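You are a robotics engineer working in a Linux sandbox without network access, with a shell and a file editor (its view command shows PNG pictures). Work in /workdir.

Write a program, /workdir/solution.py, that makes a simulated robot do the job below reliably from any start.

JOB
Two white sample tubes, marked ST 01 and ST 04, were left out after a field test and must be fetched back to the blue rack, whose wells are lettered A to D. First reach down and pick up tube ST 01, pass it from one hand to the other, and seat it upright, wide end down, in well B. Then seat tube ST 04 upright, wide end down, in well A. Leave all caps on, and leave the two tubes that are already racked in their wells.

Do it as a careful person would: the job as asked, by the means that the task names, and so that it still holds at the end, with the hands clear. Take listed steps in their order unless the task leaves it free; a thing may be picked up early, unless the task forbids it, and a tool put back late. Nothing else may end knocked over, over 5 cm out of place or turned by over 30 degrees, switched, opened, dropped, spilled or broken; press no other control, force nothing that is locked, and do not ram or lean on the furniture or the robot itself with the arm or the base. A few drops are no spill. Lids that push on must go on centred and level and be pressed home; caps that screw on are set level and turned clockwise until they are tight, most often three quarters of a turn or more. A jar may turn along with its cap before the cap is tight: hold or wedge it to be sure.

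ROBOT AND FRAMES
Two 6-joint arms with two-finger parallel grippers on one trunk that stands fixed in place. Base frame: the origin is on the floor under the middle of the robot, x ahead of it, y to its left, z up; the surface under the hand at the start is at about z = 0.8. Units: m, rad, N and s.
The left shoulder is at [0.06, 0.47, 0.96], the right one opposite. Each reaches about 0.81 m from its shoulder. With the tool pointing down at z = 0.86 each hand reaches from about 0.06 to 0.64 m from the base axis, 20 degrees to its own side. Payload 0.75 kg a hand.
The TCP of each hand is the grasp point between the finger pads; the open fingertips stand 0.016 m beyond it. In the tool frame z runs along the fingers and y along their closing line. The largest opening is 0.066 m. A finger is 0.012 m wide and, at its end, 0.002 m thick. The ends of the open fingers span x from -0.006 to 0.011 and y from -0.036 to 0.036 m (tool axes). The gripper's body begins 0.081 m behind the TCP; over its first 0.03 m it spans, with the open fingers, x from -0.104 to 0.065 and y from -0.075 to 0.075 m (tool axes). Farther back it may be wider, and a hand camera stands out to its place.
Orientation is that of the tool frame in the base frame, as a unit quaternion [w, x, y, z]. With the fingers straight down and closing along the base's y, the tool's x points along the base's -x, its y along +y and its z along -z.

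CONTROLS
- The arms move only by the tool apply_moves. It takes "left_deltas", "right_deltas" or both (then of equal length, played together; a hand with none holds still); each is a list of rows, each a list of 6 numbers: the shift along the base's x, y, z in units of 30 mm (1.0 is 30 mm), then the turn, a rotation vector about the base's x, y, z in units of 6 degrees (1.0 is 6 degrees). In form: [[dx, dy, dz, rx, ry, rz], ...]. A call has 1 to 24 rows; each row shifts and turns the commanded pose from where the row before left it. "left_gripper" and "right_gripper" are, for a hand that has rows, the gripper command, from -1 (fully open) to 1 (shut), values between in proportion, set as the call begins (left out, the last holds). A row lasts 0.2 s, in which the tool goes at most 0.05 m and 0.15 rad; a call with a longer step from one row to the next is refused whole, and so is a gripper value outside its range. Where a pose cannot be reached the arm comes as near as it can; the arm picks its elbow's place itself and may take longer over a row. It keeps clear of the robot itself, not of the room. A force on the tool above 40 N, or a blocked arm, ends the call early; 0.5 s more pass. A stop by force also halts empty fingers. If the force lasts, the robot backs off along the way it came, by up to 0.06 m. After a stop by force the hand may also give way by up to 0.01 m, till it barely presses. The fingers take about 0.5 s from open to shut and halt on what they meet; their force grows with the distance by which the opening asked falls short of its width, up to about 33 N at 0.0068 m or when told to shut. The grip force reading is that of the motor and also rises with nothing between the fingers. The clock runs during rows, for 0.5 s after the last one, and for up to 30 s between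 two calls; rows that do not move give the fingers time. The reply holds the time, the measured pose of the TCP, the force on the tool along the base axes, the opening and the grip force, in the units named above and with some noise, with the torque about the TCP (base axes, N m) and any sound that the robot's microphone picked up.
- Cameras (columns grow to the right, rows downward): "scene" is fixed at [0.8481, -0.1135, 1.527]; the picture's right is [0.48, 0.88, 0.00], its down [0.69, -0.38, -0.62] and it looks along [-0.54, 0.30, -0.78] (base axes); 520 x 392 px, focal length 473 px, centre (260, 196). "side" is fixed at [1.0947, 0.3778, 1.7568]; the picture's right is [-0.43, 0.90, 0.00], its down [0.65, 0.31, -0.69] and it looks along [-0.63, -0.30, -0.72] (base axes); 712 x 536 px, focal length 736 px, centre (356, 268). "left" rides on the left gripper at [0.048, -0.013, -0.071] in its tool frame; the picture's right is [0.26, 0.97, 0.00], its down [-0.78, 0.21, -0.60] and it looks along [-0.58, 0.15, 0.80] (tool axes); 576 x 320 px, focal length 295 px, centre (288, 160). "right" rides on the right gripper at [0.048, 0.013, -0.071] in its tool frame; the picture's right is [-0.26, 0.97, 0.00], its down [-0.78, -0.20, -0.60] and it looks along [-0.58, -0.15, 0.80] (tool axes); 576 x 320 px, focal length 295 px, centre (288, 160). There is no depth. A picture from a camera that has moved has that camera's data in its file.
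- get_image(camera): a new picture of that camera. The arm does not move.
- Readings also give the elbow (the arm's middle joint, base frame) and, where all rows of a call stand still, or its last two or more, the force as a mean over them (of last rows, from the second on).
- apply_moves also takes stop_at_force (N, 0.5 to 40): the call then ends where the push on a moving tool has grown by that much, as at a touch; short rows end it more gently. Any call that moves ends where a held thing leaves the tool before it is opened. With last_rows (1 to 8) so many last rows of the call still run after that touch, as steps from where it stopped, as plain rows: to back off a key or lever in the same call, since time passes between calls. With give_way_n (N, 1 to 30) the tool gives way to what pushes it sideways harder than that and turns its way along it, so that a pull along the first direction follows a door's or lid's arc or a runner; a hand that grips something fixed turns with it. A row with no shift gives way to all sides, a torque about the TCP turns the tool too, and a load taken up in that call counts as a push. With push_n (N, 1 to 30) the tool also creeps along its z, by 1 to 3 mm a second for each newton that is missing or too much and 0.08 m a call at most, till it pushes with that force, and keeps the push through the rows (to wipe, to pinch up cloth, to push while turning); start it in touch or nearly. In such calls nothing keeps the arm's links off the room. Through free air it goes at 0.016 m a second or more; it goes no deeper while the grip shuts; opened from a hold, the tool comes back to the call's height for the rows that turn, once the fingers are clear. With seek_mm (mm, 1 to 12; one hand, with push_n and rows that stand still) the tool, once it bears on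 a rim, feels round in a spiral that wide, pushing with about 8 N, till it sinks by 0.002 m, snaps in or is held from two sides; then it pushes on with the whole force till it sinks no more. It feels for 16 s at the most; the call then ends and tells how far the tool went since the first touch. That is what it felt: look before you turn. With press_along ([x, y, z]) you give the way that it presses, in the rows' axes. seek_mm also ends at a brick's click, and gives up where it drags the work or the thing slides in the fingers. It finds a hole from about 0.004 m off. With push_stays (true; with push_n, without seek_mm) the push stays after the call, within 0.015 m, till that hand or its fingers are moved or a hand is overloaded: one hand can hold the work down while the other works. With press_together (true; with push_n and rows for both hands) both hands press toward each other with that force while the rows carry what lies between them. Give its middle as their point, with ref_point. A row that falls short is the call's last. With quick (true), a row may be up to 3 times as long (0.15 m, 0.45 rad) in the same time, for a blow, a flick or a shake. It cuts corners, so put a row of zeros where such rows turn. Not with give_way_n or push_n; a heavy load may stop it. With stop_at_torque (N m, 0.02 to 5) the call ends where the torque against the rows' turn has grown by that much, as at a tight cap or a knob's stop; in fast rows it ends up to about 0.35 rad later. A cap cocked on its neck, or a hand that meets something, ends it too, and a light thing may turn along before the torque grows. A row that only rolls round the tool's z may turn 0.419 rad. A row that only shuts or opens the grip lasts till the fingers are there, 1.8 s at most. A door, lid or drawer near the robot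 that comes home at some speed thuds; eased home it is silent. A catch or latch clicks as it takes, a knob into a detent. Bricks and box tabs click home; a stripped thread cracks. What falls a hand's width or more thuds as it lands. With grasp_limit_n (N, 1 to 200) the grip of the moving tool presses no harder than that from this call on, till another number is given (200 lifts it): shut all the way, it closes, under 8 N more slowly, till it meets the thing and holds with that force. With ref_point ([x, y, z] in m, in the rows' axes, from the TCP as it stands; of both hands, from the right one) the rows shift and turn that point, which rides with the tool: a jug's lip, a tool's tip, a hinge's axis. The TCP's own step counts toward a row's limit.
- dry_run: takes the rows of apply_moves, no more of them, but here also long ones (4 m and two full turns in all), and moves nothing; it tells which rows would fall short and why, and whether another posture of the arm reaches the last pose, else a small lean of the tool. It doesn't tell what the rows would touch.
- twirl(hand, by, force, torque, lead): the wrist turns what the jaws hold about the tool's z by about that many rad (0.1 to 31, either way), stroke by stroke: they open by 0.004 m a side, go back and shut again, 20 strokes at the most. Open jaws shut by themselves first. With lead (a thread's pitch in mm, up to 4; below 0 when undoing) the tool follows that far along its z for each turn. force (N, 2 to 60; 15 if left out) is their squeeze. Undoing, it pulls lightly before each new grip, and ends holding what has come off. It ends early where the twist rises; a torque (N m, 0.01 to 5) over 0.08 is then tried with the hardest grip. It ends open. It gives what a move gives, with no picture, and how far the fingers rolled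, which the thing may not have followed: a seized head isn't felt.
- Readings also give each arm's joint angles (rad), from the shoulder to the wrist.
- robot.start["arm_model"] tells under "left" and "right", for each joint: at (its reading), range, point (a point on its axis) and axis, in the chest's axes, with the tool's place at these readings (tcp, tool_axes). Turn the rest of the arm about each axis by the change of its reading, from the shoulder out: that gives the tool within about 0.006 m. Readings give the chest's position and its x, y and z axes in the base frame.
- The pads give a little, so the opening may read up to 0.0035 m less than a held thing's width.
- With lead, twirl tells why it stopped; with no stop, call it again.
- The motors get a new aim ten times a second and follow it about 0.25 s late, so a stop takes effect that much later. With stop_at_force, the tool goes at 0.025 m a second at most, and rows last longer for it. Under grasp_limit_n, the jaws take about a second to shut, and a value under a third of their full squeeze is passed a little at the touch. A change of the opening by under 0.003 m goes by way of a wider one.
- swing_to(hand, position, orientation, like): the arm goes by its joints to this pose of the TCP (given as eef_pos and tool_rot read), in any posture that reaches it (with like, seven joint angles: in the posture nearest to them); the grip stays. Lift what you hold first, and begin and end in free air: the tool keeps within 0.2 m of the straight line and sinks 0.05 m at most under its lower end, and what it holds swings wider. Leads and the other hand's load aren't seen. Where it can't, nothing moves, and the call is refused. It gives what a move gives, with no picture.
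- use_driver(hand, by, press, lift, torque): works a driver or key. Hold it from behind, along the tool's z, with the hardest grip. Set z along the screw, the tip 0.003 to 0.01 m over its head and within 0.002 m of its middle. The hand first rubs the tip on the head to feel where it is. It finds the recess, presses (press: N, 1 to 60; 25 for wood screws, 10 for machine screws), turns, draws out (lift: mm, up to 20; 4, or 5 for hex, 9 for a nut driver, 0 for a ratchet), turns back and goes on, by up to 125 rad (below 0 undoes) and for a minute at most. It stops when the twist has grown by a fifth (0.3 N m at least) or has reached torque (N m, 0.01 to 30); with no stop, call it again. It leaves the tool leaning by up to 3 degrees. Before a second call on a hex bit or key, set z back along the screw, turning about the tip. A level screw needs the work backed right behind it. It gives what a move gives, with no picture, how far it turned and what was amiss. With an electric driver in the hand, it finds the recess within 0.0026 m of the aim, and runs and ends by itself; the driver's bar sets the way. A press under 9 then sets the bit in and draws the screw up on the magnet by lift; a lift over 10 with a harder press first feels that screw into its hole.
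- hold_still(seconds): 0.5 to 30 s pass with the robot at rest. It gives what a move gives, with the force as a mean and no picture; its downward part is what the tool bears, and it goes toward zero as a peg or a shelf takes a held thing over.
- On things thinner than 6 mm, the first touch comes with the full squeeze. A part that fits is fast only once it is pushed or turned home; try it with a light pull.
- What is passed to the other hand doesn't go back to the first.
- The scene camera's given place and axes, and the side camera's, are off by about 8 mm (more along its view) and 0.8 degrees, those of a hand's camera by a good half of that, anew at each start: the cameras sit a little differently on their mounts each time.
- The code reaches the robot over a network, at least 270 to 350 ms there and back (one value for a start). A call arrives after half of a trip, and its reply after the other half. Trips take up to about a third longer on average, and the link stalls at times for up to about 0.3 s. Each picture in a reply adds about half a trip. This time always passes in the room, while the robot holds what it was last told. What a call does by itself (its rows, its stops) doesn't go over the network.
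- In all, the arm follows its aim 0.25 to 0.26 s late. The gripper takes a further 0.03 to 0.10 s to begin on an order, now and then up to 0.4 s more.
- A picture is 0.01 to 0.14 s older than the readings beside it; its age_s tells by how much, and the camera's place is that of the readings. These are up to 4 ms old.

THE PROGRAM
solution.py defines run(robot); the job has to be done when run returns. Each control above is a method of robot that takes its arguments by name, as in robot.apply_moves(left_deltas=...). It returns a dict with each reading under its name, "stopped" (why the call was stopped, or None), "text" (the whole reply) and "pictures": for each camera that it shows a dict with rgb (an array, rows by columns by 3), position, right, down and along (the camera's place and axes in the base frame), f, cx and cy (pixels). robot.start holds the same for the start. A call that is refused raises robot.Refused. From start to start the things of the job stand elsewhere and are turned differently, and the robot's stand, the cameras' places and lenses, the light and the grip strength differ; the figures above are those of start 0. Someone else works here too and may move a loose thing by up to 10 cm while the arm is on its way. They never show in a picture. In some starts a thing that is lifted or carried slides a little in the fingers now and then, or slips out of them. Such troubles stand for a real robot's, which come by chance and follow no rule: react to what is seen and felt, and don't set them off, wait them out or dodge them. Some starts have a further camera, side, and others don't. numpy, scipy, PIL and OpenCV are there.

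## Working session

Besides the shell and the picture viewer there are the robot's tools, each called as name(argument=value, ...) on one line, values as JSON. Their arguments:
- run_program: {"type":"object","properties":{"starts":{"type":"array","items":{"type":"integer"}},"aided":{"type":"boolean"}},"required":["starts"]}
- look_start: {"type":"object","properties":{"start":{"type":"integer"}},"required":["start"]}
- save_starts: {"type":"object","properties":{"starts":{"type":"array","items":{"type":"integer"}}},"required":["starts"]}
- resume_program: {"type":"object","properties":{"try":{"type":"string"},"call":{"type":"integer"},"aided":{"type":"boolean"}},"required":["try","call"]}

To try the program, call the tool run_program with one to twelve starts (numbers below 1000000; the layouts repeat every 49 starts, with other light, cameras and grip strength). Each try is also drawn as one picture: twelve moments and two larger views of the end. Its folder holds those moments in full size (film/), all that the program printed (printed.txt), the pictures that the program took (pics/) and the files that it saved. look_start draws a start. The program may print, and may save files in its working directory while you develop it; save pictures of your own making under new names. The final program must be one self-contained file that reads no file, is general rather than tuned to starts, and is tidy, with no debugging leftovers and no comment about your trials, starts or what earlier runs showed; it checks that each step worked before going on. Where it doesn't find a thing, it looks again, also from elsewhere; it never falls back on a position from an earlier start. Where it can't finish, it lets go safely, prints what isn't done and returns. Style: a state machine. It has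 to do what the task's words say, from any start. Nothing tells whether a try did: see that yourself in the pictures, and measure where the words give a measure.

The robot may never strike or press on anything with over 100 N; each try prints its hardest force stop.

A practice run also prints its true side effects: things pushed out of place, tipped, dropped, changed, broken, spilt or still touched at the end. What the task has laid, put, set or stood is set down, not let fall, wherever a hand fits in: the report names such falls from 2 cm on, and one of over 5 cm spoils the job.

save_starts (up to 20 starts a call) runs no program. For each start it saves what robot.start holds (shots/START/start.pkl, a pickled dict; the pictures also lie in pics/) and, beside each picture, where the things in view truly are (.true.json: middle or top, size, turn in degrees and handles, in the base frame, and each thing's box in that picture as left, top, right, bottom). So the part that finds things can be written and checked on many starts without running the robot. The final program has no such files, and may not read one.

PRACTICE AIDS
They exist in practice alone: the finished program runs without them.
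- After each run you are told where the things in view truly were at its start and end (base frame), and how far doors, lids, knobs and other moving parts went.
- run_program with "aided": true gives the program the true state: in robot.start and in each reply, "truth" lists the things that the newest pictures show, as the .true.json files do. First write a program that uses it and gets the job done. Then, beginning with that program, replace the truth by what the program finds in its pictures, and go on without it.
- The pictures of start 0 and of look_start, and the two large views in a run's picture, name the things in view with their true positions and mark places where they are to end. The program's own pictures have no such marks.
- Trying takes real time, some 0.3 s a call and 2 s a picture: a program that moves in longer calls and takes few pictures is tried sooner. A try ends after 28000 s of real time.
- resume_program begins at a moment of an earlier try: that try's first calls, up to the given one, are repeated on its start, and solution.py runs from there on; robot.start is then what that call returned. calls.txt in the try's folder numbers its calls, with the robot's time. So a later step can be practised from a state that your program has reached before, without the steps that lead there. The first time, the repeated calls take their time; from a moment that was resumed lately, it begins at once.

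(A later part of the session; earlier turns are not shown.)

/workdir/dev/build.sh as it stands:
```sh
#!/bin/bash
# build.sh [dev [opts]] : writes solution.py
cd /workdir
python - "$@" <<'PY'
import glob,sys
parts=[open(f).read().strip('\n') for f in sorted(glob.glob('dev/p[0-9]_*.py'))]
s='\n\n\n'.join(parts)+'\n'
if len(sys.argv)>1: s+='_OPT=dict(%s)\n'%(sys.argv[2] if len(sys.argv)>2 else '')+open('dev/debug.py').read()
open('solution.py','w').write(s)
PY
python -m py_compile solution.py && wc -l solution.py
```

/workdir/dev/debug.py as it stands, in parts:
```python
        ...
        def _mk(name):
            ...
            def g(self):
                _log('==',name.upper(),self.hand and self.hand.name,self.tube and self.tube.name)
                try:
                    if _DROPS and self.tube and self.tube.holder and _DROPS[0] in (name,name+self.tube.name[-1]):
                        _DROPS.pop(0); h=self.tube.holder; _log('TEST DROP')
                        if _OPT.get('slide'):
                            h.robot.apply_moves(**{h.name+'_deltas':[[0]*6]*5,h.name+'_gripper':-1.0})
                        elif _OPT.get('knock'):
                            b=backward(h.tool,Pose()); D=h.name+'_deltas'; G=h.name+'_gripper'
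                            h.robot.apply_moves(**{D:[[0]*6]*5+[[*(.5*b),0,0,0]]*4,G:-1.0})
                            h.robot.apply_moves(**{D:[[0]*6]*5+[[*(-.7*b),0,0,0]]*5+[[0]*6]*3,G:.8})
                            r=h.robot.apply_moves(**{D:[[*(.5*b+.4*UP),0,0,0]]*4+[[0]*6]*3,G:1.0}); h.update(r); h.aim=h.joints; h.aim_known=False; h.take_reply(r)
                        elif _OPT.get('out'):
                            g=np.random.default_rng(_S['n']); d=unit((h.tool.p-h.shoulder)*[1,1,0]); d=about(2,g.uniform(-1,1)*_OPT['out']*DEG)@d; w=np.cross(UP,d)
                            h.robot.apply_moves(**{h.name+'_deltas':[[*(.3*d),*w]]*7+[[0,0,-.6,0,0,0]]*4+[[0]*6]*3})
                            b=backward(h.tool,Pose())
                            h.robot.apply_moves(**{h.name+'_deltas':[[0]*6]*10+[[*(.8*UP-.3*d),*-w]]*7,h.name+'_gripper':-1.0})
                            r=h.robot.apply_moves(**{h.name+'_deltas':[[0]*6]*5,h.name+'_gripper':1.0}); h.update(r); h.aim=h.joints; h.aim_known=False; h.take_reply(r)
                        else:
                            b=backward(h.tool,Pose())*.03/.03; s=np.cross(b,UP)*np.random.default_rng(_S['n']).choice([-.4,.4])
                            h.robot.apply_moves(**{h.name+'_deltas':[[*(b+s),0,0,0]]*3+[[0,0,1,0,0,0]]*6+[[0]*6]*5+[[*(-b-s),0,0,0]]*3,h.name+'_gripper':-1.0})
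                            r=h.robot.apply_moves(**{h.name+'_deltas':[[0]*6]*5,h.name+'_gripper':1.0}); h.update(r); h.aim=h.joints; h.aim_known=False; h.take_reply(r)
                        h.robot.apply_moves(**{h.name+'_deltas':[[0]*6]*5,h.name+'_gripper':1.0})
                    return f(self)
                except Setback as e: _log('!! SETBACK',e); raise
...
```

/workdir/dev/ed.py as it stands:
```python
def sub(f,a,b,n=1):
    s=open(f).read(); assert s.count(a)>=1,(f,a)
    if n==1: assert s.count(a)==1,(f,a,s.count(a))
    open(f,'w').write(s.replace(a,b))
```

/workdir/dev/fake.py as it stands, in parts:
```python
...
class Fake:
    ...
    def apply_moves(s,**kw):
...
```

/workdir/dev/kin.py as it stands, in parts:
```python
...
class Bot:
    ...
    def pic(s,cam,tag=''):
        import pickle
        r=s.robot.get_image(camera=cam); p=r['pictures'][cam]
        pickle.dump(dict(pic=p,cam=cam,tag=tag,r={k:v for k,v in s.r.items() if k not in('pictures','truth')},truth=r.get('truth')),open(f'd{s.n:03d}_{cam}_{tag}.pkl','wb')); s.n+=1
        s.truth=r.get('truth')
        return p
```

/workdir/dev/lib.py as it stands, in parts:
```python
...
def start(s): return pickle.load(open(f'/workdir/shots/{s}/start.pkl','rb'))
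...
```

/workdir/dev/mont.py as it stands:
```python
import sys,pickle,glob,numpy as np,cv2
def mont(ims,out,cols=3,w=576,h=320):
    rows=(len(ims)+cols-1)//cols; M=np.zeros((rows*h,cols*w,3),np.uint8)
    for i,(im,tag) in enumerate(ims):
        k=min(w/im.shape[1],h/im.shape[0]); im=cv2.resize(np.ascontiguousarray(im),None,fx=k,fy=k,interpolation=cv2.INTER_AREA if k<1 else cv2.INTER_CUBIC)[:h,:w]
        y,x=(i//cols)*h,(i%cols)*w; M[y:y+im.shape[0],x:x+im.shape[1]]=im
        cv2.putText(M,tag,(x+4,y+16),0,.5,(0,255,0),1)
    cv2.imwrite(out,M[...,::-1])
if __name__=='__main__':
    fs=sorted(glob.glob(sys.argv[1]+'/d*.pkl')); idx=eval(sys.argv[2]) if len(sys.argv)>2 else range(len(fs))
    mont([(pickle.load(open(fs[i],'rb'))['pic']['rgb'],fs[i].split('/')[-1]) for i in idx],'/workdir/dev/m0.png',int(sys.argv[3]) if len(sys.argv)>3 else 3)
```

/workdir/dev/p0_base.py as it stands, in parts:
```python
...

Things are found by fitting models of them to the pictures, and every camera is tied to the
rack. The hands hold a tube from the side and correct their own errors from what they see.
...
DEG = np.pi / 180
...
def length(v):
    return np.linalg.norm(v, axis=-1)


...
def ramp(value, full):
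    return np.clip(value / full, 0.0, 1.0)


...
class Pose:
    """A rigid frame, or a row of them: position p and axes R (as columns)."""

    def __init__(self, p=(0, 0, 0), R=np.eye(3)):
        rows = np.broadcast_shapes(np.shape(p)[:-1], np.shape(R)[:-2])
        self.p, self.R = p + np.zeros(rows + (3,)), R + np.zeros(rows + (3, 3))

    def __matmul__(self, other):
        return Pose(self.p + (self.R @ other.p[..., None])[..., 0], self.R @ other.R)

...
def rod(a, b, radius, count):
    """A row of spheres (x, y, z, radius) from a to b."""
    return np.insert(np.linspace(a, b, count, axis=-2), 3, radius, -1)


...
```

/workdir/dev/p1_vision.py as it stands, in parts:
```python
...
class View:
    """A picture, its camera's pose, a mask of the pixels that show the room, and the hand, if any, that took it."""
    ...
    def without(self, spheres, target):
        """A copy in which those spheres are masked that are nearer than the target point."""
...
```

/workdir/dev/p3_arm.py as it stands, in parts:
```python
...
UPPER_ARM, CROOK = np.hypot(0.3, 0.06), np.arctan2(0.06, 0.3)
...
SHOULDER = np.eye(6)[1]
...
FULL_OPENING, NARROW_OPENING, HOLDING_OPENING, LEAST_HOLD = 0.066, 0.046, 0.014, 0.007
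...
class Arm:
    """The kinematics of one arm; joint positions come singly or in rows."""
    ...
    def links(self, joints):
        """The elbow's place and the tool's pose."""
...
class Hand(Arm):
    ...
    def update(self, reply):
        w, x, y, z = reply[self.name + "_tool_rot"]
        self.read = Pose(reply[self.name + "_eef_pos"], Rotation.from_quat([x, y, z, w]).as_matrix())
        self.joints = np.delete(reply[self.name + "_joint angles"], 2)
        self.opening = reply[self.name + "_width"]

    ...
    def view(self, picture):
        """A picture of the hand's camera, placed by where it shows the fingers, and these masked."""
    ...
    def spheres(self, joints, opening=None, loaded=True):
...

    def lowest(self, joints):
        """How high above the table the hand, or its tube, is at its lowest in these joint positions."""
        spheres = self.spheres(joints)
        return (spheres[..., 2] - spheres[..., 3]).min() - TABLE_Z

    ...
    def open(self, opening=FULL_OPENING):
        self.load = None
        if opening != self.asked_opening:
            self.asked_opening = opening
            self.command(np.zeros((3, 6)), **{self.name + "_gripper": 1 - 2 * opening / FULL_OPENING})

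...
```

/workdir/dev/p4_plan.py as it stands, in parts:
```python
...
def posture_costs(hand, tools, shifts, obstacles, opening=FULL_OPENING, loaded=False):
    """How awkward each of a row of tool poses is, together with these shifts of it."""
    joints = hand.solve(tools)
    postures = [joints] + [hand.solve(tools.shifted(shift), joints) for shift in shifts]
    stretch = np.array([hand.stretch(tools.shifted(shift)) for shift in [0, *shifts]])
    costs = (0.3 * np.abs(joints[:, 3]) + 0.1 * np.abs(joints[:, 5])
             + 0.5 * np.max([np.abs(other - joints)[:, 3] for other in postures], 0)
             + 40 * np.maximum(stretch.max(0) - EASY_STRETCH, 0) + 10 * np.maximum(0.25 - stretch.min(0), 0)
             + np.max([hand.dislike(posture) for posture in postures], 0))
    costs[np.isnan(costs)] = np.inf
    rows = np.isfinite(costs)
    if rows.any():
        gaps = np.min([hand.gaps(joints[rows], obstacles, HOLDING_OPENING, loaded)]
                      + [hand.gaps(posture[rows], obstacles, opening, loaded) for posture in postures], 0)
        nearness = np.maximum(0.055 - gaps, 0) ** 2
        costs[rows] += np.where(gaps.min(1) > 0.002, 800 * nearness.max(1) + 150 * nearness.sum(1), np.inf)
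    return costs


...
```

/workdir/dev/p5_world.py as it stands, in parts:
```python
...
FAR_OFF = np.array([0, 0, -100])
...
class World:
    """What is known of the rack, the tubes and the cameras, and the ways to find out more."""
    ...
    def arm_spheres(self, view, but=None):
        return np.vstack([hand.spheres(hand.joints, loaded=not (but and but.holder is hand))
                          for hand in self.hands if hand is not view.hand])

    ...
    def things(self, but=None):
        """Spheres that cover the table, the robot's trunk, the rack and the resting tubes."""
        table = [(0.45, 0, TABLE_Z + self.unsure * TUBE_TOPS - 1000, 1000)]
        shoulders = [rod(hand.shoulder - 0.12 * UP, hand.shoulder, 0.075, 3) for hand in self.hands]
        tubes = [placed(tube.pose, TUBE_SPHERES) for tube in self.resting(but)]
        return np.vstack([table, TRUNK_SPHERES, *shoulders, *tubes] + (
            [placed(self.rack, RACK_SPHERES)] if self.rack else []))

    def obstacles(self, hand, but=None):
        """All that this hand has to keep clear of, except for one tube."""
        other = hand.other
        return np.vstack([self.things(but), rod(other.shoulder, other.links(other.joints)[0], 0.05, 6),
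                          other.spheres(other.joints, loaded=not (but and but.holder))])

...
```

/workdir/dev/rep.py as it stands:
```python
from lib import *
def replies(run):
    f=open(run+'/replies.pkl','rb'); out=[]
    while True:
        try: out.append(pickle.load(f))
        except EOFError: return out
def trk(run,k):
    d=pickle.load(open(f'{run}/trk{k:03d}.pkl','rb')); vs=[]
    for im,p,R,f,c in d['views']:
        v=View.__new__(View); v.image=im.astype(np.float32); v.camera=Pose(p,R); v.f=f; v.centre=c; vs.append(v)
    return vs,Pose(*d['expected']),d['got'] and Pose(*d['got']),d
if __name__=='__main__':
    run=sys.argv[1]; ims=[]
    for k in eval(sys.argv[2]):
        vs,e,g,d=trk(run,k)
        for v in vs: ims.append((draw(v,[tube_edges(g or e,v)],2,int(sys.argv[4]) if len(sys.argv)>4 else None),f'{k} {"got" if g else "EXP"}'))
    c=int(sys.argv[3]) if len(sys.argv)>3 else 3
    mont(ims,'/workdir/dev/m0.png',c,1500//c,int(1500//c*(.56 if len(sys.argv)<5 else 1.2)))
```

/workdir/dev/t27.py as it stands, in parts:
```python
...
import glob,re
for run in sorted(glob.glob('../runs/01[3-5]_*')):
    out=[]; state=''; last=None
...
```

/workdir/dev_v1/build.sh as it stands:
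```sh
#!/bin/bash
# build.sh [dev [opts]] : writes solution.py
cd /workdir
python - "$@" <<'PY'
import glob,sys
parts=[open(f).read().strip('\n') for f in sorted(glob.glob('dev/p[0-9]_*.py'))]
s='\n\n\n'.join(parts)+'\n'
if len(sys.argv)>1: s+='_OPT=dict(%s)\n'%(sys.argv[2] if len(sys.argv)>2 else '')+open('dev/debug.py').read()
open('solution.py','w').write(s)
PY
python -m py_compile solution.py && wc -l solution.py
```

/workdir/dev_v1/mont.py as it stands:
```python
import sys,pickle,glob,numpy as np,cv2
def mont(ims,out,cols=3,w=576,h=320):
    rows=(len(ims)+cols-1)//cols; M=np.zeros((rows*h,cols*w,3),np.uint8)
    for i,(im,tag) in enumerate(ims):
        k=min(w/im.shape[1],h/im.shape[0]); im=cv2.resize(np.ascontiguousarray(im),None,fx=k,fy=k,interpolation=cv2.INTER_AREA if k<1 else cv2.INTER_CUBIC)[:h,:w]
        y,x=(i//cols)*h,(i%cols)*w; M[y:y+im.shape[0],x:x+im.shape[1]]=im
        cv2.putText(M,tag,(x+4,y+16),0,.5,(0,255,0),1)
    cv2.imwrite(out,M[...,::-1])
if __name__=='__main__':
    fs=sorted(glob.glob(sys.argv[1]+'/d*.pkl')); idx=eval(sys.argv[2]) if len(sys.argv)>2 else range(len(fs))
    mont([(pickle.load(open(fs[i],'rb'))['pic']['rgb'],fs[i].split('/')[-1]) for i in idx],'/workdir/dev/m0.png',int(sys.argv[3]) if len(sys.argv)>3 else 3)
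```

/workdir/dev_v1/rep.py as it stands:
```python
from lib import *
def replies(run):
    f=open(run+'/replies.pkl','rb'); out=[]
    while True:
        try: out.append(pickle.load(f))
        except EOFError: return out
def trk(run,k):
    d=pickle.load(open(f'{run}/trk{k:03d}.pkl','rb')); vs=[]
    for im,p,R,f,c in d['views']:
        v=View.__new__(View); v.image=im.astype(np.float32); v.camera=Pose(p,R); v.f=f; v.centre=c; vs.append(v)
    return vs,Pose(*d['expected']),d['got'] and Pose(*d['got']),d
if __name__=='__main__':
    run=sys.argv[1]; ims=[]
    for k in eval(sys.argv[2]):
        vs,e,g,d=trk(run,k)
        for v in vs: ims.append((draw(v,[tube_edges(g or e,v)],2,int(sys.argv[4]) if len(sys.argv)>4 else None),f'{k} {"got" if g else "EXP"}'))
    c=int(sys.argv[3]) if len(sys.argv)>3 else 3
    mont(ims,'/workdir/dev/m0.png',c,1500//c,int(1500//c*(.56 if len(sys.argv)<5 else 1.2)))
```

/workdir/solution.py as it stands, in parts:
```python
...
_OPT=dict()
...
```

```bash
cd /workdir/dev; cat > t51.py <<'E'
from rep import *
class R: pass
run='../runs/'+sys.argv[1]; rs=replies(run); r=R(); r.start=rs[0]; w=World(r); ims=[]; want=eval(sys.argv[2])
for n,(name,kw,rep) in enumerate(rs[1:],1):
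    if name!='get_image':
        for h in w.hands: h.update(rep)
    elif n in want:
        v=View(rep['pictures'][kw['camera']]); v=v.without(w.arm_spheres(v),FAR_OFF)
        im=v.image[...,:3].copy(); im[...,1]+=70*(1-v.image[...,3]); ims.append((im.clip(0,255).astype(np.uint8),str(n)))
mont(ims,'/workdir/dev/m0.png',3,500,380)
E
python t51.py 035_start994802 '[24,47,52,129,137,141]'
```

```text
(no output)
```

View /workdir/dev/m0.png

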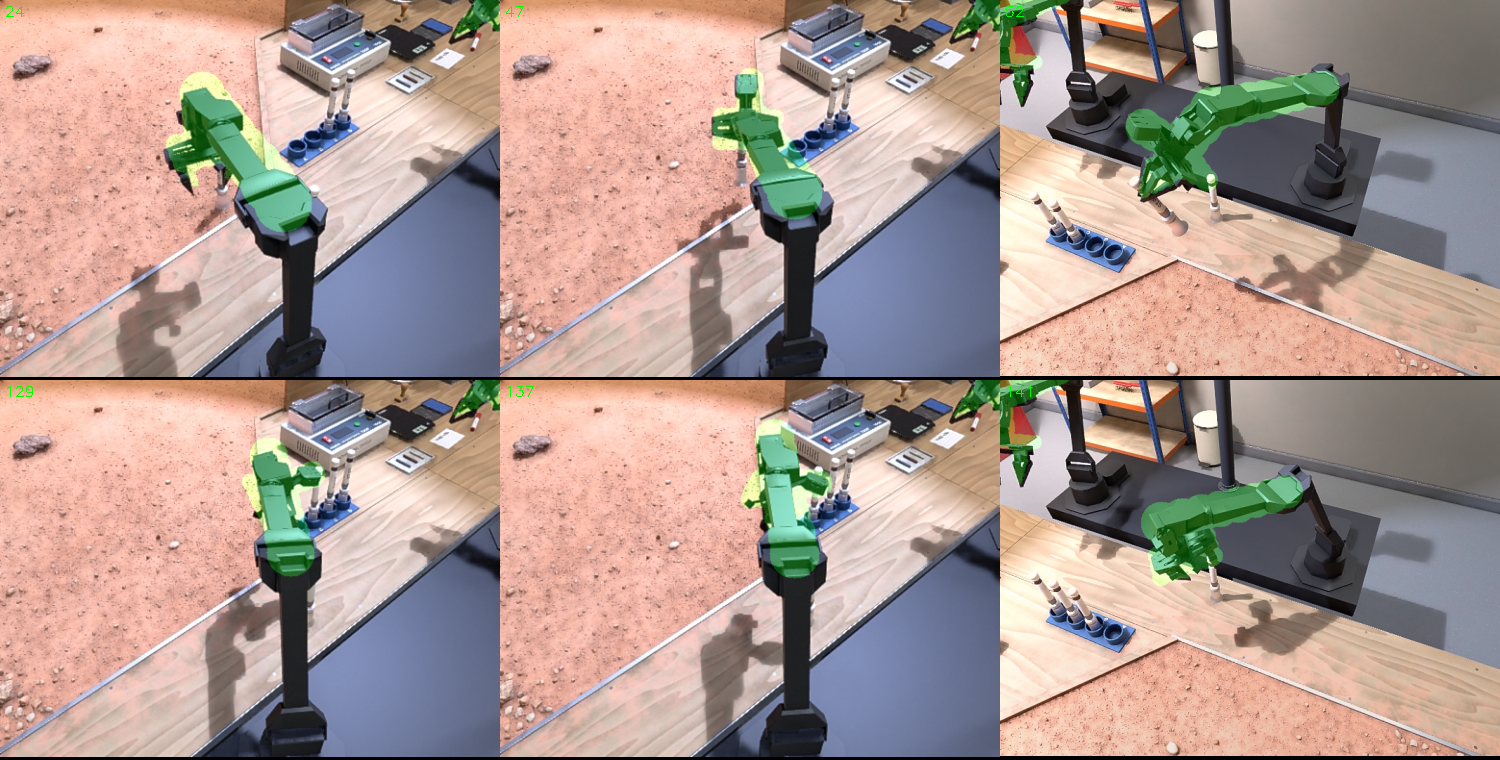

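```bash
cd /workdir; cat > dev/t52.py <<'E'
from lib import *
seen={}
for f in sorted(glob.glob('/workdir/shots/*/pics/000_scene.json')):
    n=f.split('/')[3]; row=[]
    for g in (f,f.replace('scene','side')):
        if not os.path.exists(g): print('NO SIDE',n); continue
        d=json.load(open(g)); p=np.array(d['position'])-[.48,.1,.85]; row+=[round(np.degrees(np.arctan2(p[1],p[0]))),round(np.degrees(np.arcsin(p[2]/np.linalg.norm(p)))),round(float(length(p)),2)]
    seen[n]=row
odd=sorted((v,k) for k,v in seen.items() if abs(v[0])>65 or v[1]>68 or v[1]<36); print(len(seen),odd)
mont([(start(k)['pictures']['scene']['rgb'],k) for v,k in odd][-12:],'/workdir/dev/m0.png',4,375,285)
E
python dev/t52.py
```

```text
100 [([-99, 69, 0.92, 62, 52, 1.1], '999999'), ([-76, 53, 1.2, 82, 58, 0.81], '845210'), ([-73, 52, 1.17, -25, 43, 0.76], '356712'), ([-72, 49, 0.87, 45, 56, 0.8], '11'), ([-69, 45, 1.2, -1, 42, 0.78], '57'), ([-66, 53, 0.91, -39, 41, 1.64], '422066'), ([133, 45, 1.24, 50, 56, 1.05], '994802'), ([154, 41, 0.97, -10, 51, 1.11], '797988')]
```

View /workdir/dev/m0.png

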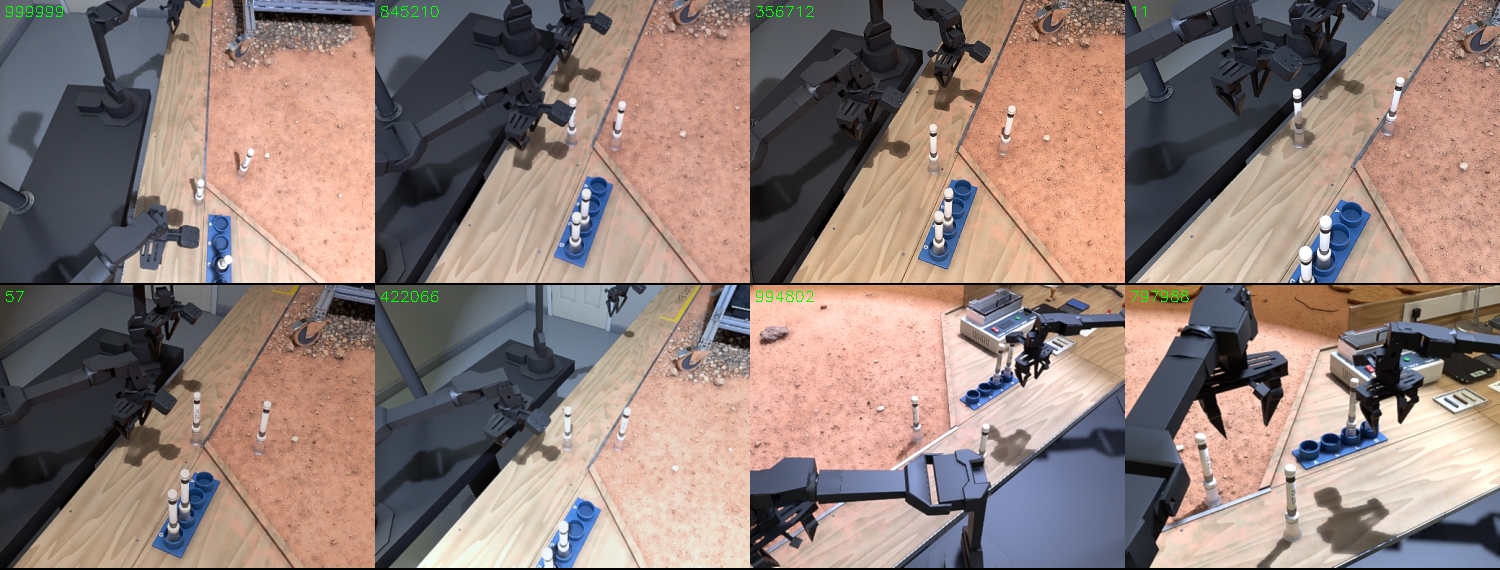

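```bash
cd /workdir/dev; for f in p3_arm p4_plan p5_world; do cp $f.py old/${f}_034.py; done; python - <<'E'
from ed import sub
sub('p3_arm.py','''    def lowest(self, joints):''','''    def upper_arm(self):
        """Spheres that cover the upper arm and the elbow, as they stand now."""
        crook, elbow = self.links(self.joints - np.outer([CROOK, 0], SHOULDER))[0]
        return np.vstack([rod(self.shoulder, crook, 0.035, 10), rod(crook, elbow, 0.055, 2)])

    def lowest(self, joints):''')
sub('p5_world.py','''                          for hand in self.hands if hand is not view.hand])''','''                          for hand in self.hands if hand is not view.hand] + [hand.upper_arm() for hand in self.hands])''')
sub('p5_world.py','''        return np.vstack([self.things(but), rod(other.shoulder, other.links(other.joints)[0], 0.05, 6),
                          other.spheres(other.joints, loaded=not (but and but.holder))])''','''        return np.vstack([self.things(but), other.upper_arm(),
                          other.spheres(other.joints, loaded=not (but and but.holder))])''')
sub('p4_plan.py','''    costs = (0.3 * np.abs(joints[:, 3]) + 0.1 * np.abs(joints[:, 5])
''','''    leeway = np.abs(np.array(postures)[:, :, None] - hand.limits).min((0, 2, 3))
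    costs = (0.3 * np.abs(joints[:, 3]) + 0.1 * np.abs(joints[:, 5]) + ramp(5 * DEG - leeway, 5 * DEG)
''')
E
python t51.py 035_start994802 '[24,47,52,129,137,141]'; cp f0.txt f0_old.txt; cp f1.txt f1_old.txt
(python fake.py 'range(0,25)' > f0.txt &  python fake.py 'range(25,49)' > f1.txt; wait); cat f0.txt f1.txt | awk '{printf "%s:%s%s %s %s,%s | ", $1,$3,substr($4,1,3),$12,$14,$15}'; echo; grep -h "\[" f0.txt f1.txt | cut -c1-20,200-; for f in f0_old f0; do grep "^4 \|^23 " $f.txt | cut -d'|' -f4; done; python -c "
from lib import *
print(np.round(Arm('left',start(0)).limits/DEG))"
```

```text
0:59rea fs0 38,20 | 1:56ali fs0 47,20 | 2:55rea fs0 43,19 | 3:60rea fs0 46,20 | 4:63obs fs0 77,20 | 5:45ali fs0 41,20 | 6:56rea fs0 34,18 | 7:63rea fs0 40,19 | 8:59ali fs0 54,20 | 9:58ali fs0 53,20 | 10:51rel fs0 40,21 | 11:63rea fs0 48,21 | 12:64rea fs0 61,20 | 13:63hov fs0 31,13 | 14:56rea fs0 28,16 | 15:57rea fs0 45,19 | 16:64rea fs0 25,14 | 17:63rea fs0 41,15 | 18:63rea fs0 52,19 | 19:63rea fs0 51,21 | 20:63rea fs0 39,19 | 21:63rea fs0 53,19 | 22:59hov fs0 51,20 | 23:56ali fs0 57,19 | 24:59obs fs0 38,19 | 25:61obs fs0 50,20 | 26:52ali fs0 45,20 | 27:59ali fs0 57,19 | 28:55obs fs0 49,16 | 29:63rea fs0 57,21 | 30:63rea fs0 44,20 | 31:63rea fs0 57,21 | 32:63rea fs0 48,20 | 33:62rea fs0 52,18 | 34:63rea fs0 71,20 | 35:63rea fs0 46,20 | 36:60rea fs0 58,20 | 37:63rea fs0 40,18 | 38:52rea fs0 57,18 | 39:62rea fs0 53,20 | 40:59low fs0 57,20 | 41:63rea fs0 27,15 | 42:55ali fs0 42,16 | 43:55rea fs0 34,16 | 44:61obs fs0 67,19 | 45:63rea fs0 56,19 | 46:63rea fs0 53,20 | 47:62ali fs0 74,20 | 48:57obs fs0 65,20 | 
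 l h127 p22 q3 44 q4 109 c98 z0.93 
 l h126 p36 q3 35 q4 106 c111 z0.93 
 l h126 p29 q3 41 q4 104 c110 z0.93 
 l h126 p36 q3 37 q4 103 c111 z0.93 
[[-169.  -98.    8. -169.  -99. -169.]
 [ 169.   64.  172.  169.  120.  169.]]
```

View /workdir/dev/m0.png

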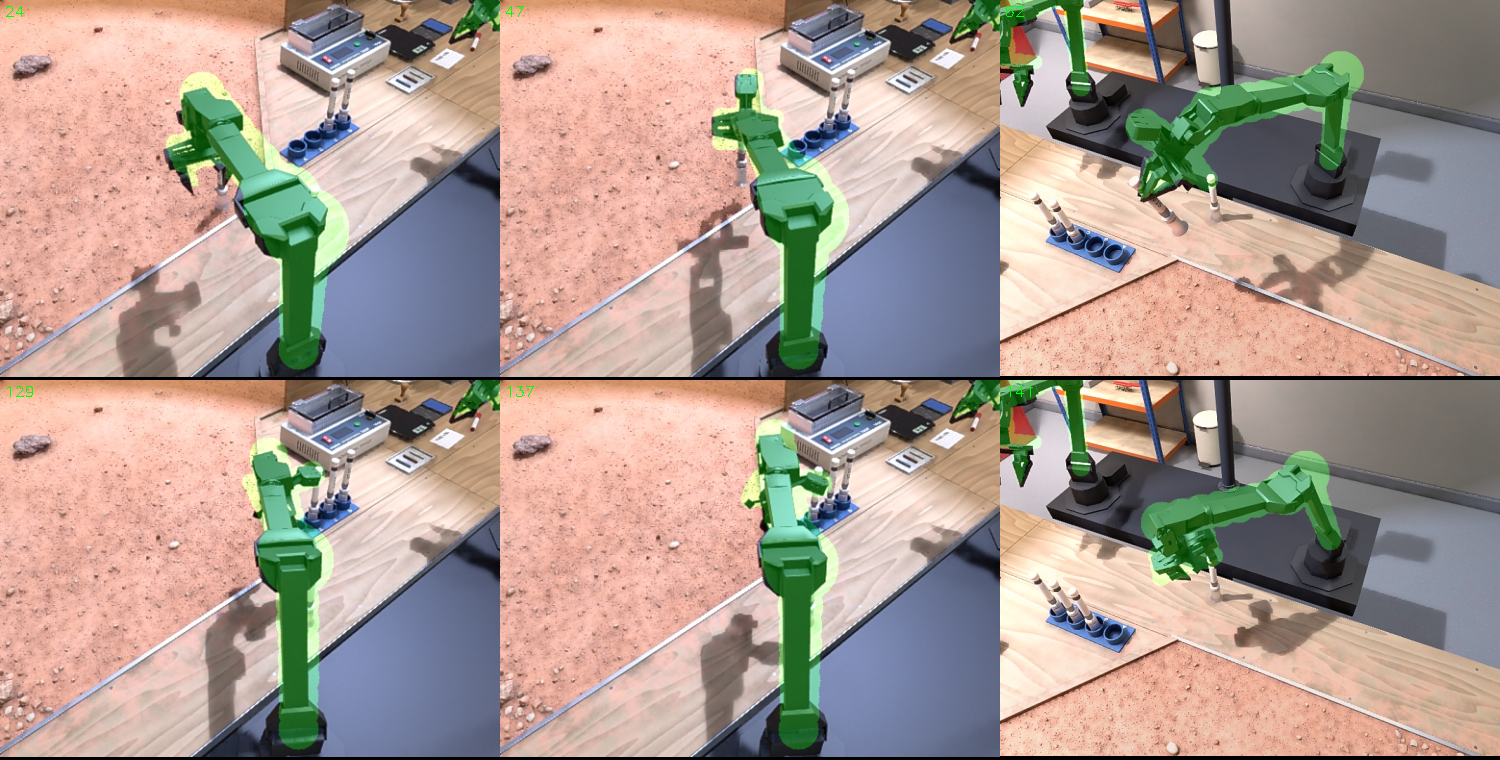

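```bash
cd /workdir/dev; ./build.sh dev "noside=1"
```

```text
2205 solution.py
```

run_program(starts=[994802,797988,845210], aided=true)

```text
start 994802: the program ran to its end; ended at 350 s after 222 calls; force stops 0; side effects: none; picture: runs/037_start994802/film.png
truly, at the start (base frame, m): sample tube middle [0.524, 0.271, 0.895], turned -168.0 degrees; rack well B top [0.534, -0.082, 0.808], turned -90.0 degrees; sample tube middle [0.292, 0.188, 0.895], turned 36.0 degrees; rack well A top [0.534, -0.016, 0.808], turned -90.0 degrees; tube cap middle [0.534, -0.148, 0.995], turned -80.0 degrees; tube cap middle [0.534, -0.214, 0.995], turned -105.0 degrees; sample tube middle [0.534, -0.148, 0.903], turned -80.0 degrees; sample tube middle [0.534, -0.214, 0.903], turned -105.0 degrees; tube cap middle [0.292, 0.188, 0.986], turned 36.0 degrees; blue tube rack middle [0.53, -0.115, 0.819], turned -90.0 degrees; gravel stone middle [0.487, 0.776, 0.805], turned 44.0 degrees; pebble middle [0.496, 0.813, 0.804], turned -47.0 degrees; gravel stone middle [0.497, 0.79, 0.803], turned -33.0 degrees; gravel stone middle [0.493, 0.839, 0.805], turned -20.0 degrees; gravel stone middle [0.486, 0.866, 0.804], turned 48.0 degrees; tube cap middle [0.524, 0.271, 0.986], turned -168.0 degrees
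truly, at the end (base frame, m): sample tube middle [0.533, -0.08, 0.903], turned 31.0 degrees; rack well B top [0.534, -0.082, 0.808], turned -90.0 degrees; sample tube middle [0.534, -0.017, 0.903], turned 93.0 degrees; rack well A top [0.534, -0.016, 0.808], turned -90.0 degrees; tube cap middle [0.534, -0.214, 0.995], turned -105.0 degrees; tube cap middle [0.534, -0.148, 0.995], turned -80.0 degrees; sample tube middle [0.534, -0.214, 0.903], turned -105.0 degrees; crust crumb middle [0.557, 0.365, 0.804], turned -38.0 degrees; tube cap middle [0.533, -0.08, 0.995], turned 31.0 degrees; crust crumb middle [0.519, 0.237, 0.804], turned -37.0 degrees; sample tube middle [0.534, -0.148, 0.903], turned -80.0 degrees; grey rock core middle [0.545, -0.551, 0.809], turned -90.0 degrees; crust crumb middle [0.566, 0.543, 0.804], turned -83.0 degrees; crust crumb middle [0.584, 0.248, 0.804], turned 28.0 degrees; brown rock core middle [0.545, -0.591, 0.809], turned -90.0 degrees; white core tray middle [0.545, -0.59, 0.806], turned -90.0 degrees
truly, parts that move: tester power switch turns from 0 (shut) to 18 (open) degrees: -0 at the start, -0 to -0 on the way, -0 at the end
Could not reach for the tube: something is no longer in its place
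Both tubes are seated in their wells.

start 797988: the program ran to its end; ended at 270 s after 188 calls; force stops 0; side effects: none; picture: runs/037_start797988/film.png
truly, at the start (base frame, m): sample tube middle [0.5, 0.312, 0.895], turned -42.0 degrees; rack well B top [0.534, -0.032, 0.808], turned -90.0 degrees; sample tube middle [0.321, 0.19, 0.895], turned -76.0 degrees; rack well A top [0.534, 0.034, 0.808], turned -90.0 degrees; tube cap middle [0.321, 0.19, 0.986], turned -76.0 degrees; tube cap middle [0.534, -0.098, 0.995], turned -80.0 degrees; tube cap middle [0.534, -0.164, 0.995], turned -105.0 degrees; sample tube middle [0.534, -0.098, 0.903], turned -80.0 degrees; tube cap middle [0.5, 0.312, 0.986], turned -42.0 degrees; sample tube middle [0.534, -0.164, 0.903], turned -105.0 degrees; blue tube rack middle [0.53, -0.065, 0.819], turned -90.0 degrees; crust crumb middle [0.505, 0.259, 0.804], turned -71.0 degrees; crust crumb middle [0.519, 0.287, 0.804], turned -37.0 degrees; crust crumb middle [0.677, 0.091, 0.803], turned 41.0 degrees; crust crumb middle [0.564, 0.262, 0.803], turned 82.0 degrees; crust crumb middle [0.614, 0.188, 0.803], turned -87.0 degrees
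truly, at the end (base frame, m): sample tube middle [0.535, -0.031, 0.903], turned 157.0 degrees; rack well B top [0.534, -0.032, 0.808], turned -90.0 degrees; sample tube middle [0.533, 0.033, 0.903], turned -17.0 degrees; rack well A top [0.534, 0.034, 0.808], turned -90.0 degrees; tube cap middle [0.534, -0.164, 0.995], turned -105.0 degrees; tube cap middle [0.534, -0.098, 0.995], turned -80.0 degrees; sample tube middle [0.534, -0.164, 0.903], turned -105.0 degrees; crust crumb middle [0.519, 0.287, 0.804], turned -37.0 degrees; grey rock core middle [0.545, -0.501, 0.809], turned -90.0 degrees; crust crumb middle [0.554, 0.371, 0.804], turned 0.0 degrees; crust crumb middle [0.505, 0.259, 0.804], turned -71.0 degrees; crust crumb middle [0.557, 0.415, 0.804], turned -38.0 degrees; brown rock core middle [0.545, -0.541, 0.809], turned -90.0 degrees; white core tray middle [0.545, -0.54, 0.806], turned -90.0 degrees; crust crumb middle [0.564, 0.262, 0.803], turned 82.0 degrees; crust crumb middle [0.584, 0.298, 0.804], turned 28.0 degrees
truly, parts that move: tester power switch turns from 0 (shut) to 18 (open) degrees: -0 at the start, -0 to -0 on the way, -0 at the end
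Both tubes are seated in their wells.

start 845210: the program ran to its end; ended at 291 s after 190 calls; force stops 0; side effects: none; picture: runs/037_start845210/film.png
truly, at the start (base frame, m): sample tube middle [0.533, 0.168, 0.895], turned -137.0 degrees; rack well B top [0.534, -0.082, 0.808], turned -90.0 degrees; sample tube middle [0.397, 0.129, 0.895], turned 73.0 degrees; rack well A top [0.534, -0.016, 0.808], turned -90.0 degrees; tube cap middle [0.397, 0.129, 0.986], turned 73.0 degrees; tube cap middle [0.534, -0.148, 0.995], turned -80.0 degrees; tube cap middle [0.533, 0.168, 0.986], turned -137.0 degrees; tube cap middle [0.534, -0.214, 0.995], turned -105.0 degrees; sample tube middle [0.534, -0.148, 0.903], turned -80.0 degrees; sample tube middle [0.534, -0.214, 0.903], turned -105.0 degrees; blue tube rack middle [0.53, -0.115, 0.819], turned -90.0 degrees; crust crumb middle [0.505, 0.209, 0.804], turned -71.0 degrees; crust crumb middle [0.519, 0.237, 0.804], turned -37.0 degrees; crust crumb middle [0.555, 0.197, 0.803], turned 88.0 degrees; crust crumb middle [0.564, 0.212, 0.803], turned 82.0 degrees; crust crumb middle [0.554, 0.321, 0.804], turned 0.0 degrees
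truly, at the end (base frame, m): sample tube middle [0.534, -0.08, 0.903], turned 87.0 degrees; rack well B top [0.534, -0.082, 0.808], turned -90.0 degrees; sample tube middle [0.537, -0.016, 0.903], turned 42.0 degrees; rack well A top [0.534, -0.016, 0.808], turned -90.0 degrees; tube cap middle [0.534, -0.214, 0.995], turned -105.0 degrees; tube cap middle [0.534, -0.148, 0.995], turned -80.0 degrees; sample tube middle [0.534, -0.214, 0.903], turned -105.0 degrees; tube cap middle [0.534, -0.08, 0.995], turned 87.0 degrees; sample tube middle [0.534, -0.148, 0.903], turned -80.0 degrees; crust crumb middle [0.505, 0.209, 0.804], turned -71.0 degrees; grey rock core middle [0.545, -0.551, 0.809], turned -90.0 degrees; brown rock core middle [0.545, -0.591, 0.809], turned -90.0 degrees; white core tray middle [0.545, -0.59, 0.806], turned -90.0 degrees; crust crumb middle [0.555, 0.197, 0.803], turned 88.0 degrees; tube cap middle [0.537, -0.016, 0.995], turned 42.0 degrees; cream rock core middle [0.545, -0.631, 0.809], turned -90.0 degrees
truly, parts that move: tester power switch turns from 0 (shut) to 18 (open) degrees: -0 at the start, -0 to -0 on the way, -0 at the end
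Both tubes are seated in their wells.
```

```bash
cd /workdir/dev; python - <<'E'
from ed import sub
sub('debug.py',"                        elif _OPT.get('knock'):","""                        elif _OPT.get('sag'):
                            h.robot.apply_moves(**{h.name+'_deltas':[[0]*6]*3,h.name+'_gripper':1-2*_OPT['sag']/FULL_OPENING})
                        elif _OPT.get('knock'):""")
E
./build.sh dev "drop=['reach','hover4'],sag=0.0197"
```

```text
2207 solution.py
```

run_program(starts=[612345,733001], aided=true)

```text
start 612345: the program ran to its end; ended at 392 s after 262 calls; force stops 0; side effects: none; picture: runs/038_start612345/film.png
truly, at the start (base frame, m): sample tube middle [0.607, 0.241, 0.895], turned -85.0 degrees; rack well B top [0.534, -0.032, 0.808], turned -90.0 degrees; sample tube middle [0.421, 0.092, 0.895], turned -86.0 degrees; rack well A top [0.534, 0.034, 0.808], turned -90.0 degrees; tube cap middle [0.421, 0.092, 0.986], turned -86.0 degrees; tube cap middle [0.534, -0.098, 0.995], turned -80.0 degrees; tube cap middle [0.534, -0.164, 0.995], turned -105.0 degrees; sample tube middle [0.534, -0.098, 0.903], turned -80.0 degrees; tube cap middle [0.607, 0.241, 0.986], turned -85.0 degrees; sample tube middle [0.534, -0.164, 0.903], turned -105.0 degrees; blue tube rack middle [0.53, -0.065, 0.819], turned -90.0 degrees; crust crumb middle [0.505, 0.259, 0.804], turned -71.0 degrees; crust crumb middle [0.519, 0.287, 0.804], turned -37.0 degrees; crust crumb middle [0.555, 0.247, 0.803], turned 88.0 degrees; crust crumb middle [0.564, 0.262, 0.803], turned 82.0 degrees; crust crumb middle [0.584, 0.298, 0.804], turned 28.0 degrees
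truly, at the end (base frame, m): sample tube middle [0.535, -0.03, 0.903], turned 160.0 degrees; rack well B top [0.534, -0.032, 0.808], turned -90.0 degrees; sample tube middle [0.534, 0.033, 0.903], turned -133.0 degrees; rack well A top [0.534, 0.034, 0.808], turned -90.0 degrees; tube cap middle [0.534, -0.164, 0.995], turned -105.0 degrees; tube cap middle [0.534, -0.098, 0.995], turned -80.0 degrees; sample tube middle [0.534, -0.164, 0.903], turned -105.0 degrees; crust crumb middle [0.519, 0.287, 0.804], turned -37.0 degrees; crust crumb middle [0.554, 0.371, 0.804], turned 0.0 degrees; crust crumb middle [0.505, 0.259, 0.804], turned -71.0 degrees; grey rock core middle [0.545, -0.501, 0.809], turned -90.0 degrees; brown rock core middle [0.545, -0.541, 0.809], turned -90.0 degrees; white core tray middle [0.545, -0.54, 0.806], turned -90.0 degrees; crust crumb middle [0.564, 0.262, 0.803], turned 82.0 degrees; crust crumb middle [0.555, 0.247, 0.803], turned 88.0 degrees; crust crumb middle [0.584, 0.298, 0.804], turned 28.0 degrees
truly, parts that move: tester power switch turns from 0 (shut) to 18 (open) degrees: -0 at the start, -0 to -0 on the way, -0 at the end
Could not grasp the tube: what is seen does not square with the right arm's readings
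Could not hold the tube out to the other hand: the left arm did not arrive
Could not reach for the tube: there is no room for the hand
Both tubes are seated in their wells.

start 733001: the program ran to its end; ended at 174 s after 108 calls; force stops 0; side effects: none; picture: runs/038_start733001/film.png
truly, at the start (base frame, m): sample tube middle [0.497, 0.234, 0.895], turned 90.0 degrees; rack well B top [0.534, -0.132, 0.808], turned -90.0 degrees; sample tube middle [0.339, 0.079, 0.895], turned -44.0 degrees; rack well A top [0.534, -0.066, 0.808], turned -90.0 degrees; tube cap middle [0.339, 0.079, 0.986], turned -44.0 degrees; tube cap middle [0.497, 0.234, 0.986], turned 90.0 degrees; tube cap middle [0.534, -0.198, 0.995], turned -80.0 degrees; sample tube middle [0.534, -0.198, 0.903], turned -80.0 degrees; tube cap middle [0.534, -0.264, 0.995], turned -105.0 degrees; blue tube rack middle [0.53, -0.165, 0.819], turned -90.0 degrees; sample tube middle [0.534, -0.264, 0.903], turned -105.0 degrees; crust crumb middle [0.505, 0.159, 0.804], turned -71.0 degrees; crust crumb middle [0.519, 0.187, 0.804], turned -37.0 degrees; crust crumb middle [0.554, 0.271, 0.804], turned 0.0 degrees; crust crumb middle [0.555, 0.147, 0.803], turned 88.0 degrees; crust crumb middle [0.557, 0.315, 0.804], turned -38.0 degrees
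truly, at the end (base frame, m): sample tube middle [0.309, 0.024, 0.816], turned 18.0 degrees; rack well B top [0.534, -0.132, 0.808], turned -90.0 degrees; sample tube middle [0.339, 0.079, 0.895], turned -44.0 degrees; rack well A top [0.534, -0.066, 0.808], turned -90.0 degrees; tube cap middle [0.534, -0.264, 0.995], turned -105.0 degrees; tube cap middle [0.534, -0.198, 0.995], turned -80.0 degrees; sample tube middle [0.534, -0.264, 0.903], turned -105.0 degrees; sample tube middle [0.534, -0.198, 0.903], turned -80.0 degrees; blue tube rack middle [0.53, -0.165, 0.819], turned -90.0 degrees; tube cap middle [0.339, 0.079, 0.986], turned -44.0 degrees; crust crumb middle [0.557, 0.315, 0.804], turned -38.0 degrees; crust crumb middle [0.554, 0.271, 0.804], turned 0.0 degrees; crust crumb middle [0.519, 0.187, 0.804], turned -37.0 degrees; crust crumb middle [0.505, 0.159, 0.804], turned -71.0 degrees; tube cap middle [0.262, 0.102, 0.812], turned 18.0 degrees; crust crumb middle [0.584, 0.198, 0.804], turned 28.0 degrees
Could not reach for the tube: the tube has left the left hand
Could not find the rack and the tubes: the right arm did not arrive
Could not find the rack and the tubes: the right arm did not arrive
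Could not find the rack and the tubes: the right arm did not arrive
Could not find the rack and the tubes: the right arm did not arrive
Could not find the rack and the tubes: the right arm did not arrive
Could not find the rack and the tubes: the right arm did not arrive
Could not find the rack and the tubes: the right arm did not arrive
Could not find the rack and the tubes: the right arm did not arrive
Could not find the rack and the tubes: the right arm did not arrive
Could not find the rack and the tubes: the right arm did not arrive
Could not find the rack and the tubes: the right arm did not arrive
Could not find the rack and the tubes: the right arm did not arrive
Could not find the rack and the tubes: the right arm did not arrive
Could not find the rack and the tubes: the right arm did not arrive
Could not find the rack and the tubes: the right arm did not arrive
Could not find the rack and the tubes: the right arm did not arrive
Could not find the rack and the tubes: the right arm did not arrive
Could not find the rack and the tubes: the right arm did not arrive
Could not find the rack and the tubes: the right arm did not arrive
Not done: ST 01 is not seated in well B.
Not done: ST 04 is not seated in well A.
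Not done: ST 01 has not been passed from hand to hand.
```

```bash
cd /workdir; for r in $(ls -d runs/* | tail -2); do echo $r; grep "!!\|grip \|STOP\|SOUND\|TEXT\|TEST\|PUT_DOWN" $r/log.txt | cut -c1-150 | head -30; done
```

```text
runs/038_start612345
  45.2 #32   grip left h 99.8 off [4.6, 0.0] pitch 22.1 roll 0.2 0.0157
  60.3 #46   grip left h 99.8 off [4.6, 0.0] pitch 22.1 roll 0.2 0.0151
  60.3 #46 TEST DROP
  73.6 #51 !! SETBACK what is seen does not square with the right arm's readings
  98.7 #63 !! SETBACK the left arm did not arrive
 113.4 #71   grip left h 179.3 off [4.6, 0.0] pitch 19.7 roll 0.0 0.0175
 113.4 #71 !! SETBACK there is no room for the hand
 136.4 #85   grip left h 179.3 off [4.6, 0.0] pitch 19.7 roll 0.0 0.0175
 164.3 #103   grip right h 91.7 off [3.9, 0.7] pitch 7.9 roll 0.3 0.0158
 182.4 #116   grip right h 91.7 off [3.9, 0.7] pitch 7.9 roll 0.3 0.0158
 294.1 #196   grip left h 122.8 off [3.5, -0.1] pitch 21.2 roll 0.2 0.0144
 294.1 #196 TEST DROP
 306.2 #204   grip left h 162.8 off [3.5, -0.1] pitch 19.2 roll 0.0 0.0174
runs/038_start733001
  38.4 #29   grip left h 154.1 off [3.6, 0.7] pitch 21.7 roll 0.0 0.0133
  50.2 #42   grip left h 154.1 off [3.6, 0.7] pitch 21.7 roll 0.0 0.0133
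  50.2 #42 TEST DROP
  53.2 #43 TEXT heard: thud, thud
  58.9 #45 !! SETBACK the tube has left the left hand
  72.6 #54 !! SETBACK the right arm did not arrive
  79.0 #57 !! SETBACK the right arm did not arrive
  84.0 #60 !! SETBACK the right arm did not arrive
  89.2 #63 !! SETBACK the right arm did not arrive
  95.0 #66 !! SETBACK the right arm did not arrive
 101.2 #69 !! SETBACK the right arm did not arrive
 106.5 #72 !! SETBACK the right arm did not arrive
 112.3 #75 !! SETBACK the right arm did not arrive
 118.6 #78 !! SETBACK the right arm did not arrive
 124.7 #81 !! SETBACK the right arm did not arrive
 130.9 #84 !! SETBACK the right arm did not arrive
 135.9 #87 !! SETBACK the right arm did not arrive
 141.9 #90 !! SETBACK the right arm did not arrive
 147.3 #93 !! SETBACK the right arm did not arrive
 152.9 #96 !! SETBACK the right arm did not arrive
 158.6 #99 !! SETBACK the right arm did not arrive
 164.0 #102 !! SETBACK the right arm did not arrive
 168.8 #105 !! SETBACK the right arm did not arrive
 173.6 #108 !! SETBACK the right arm did not arrive
```

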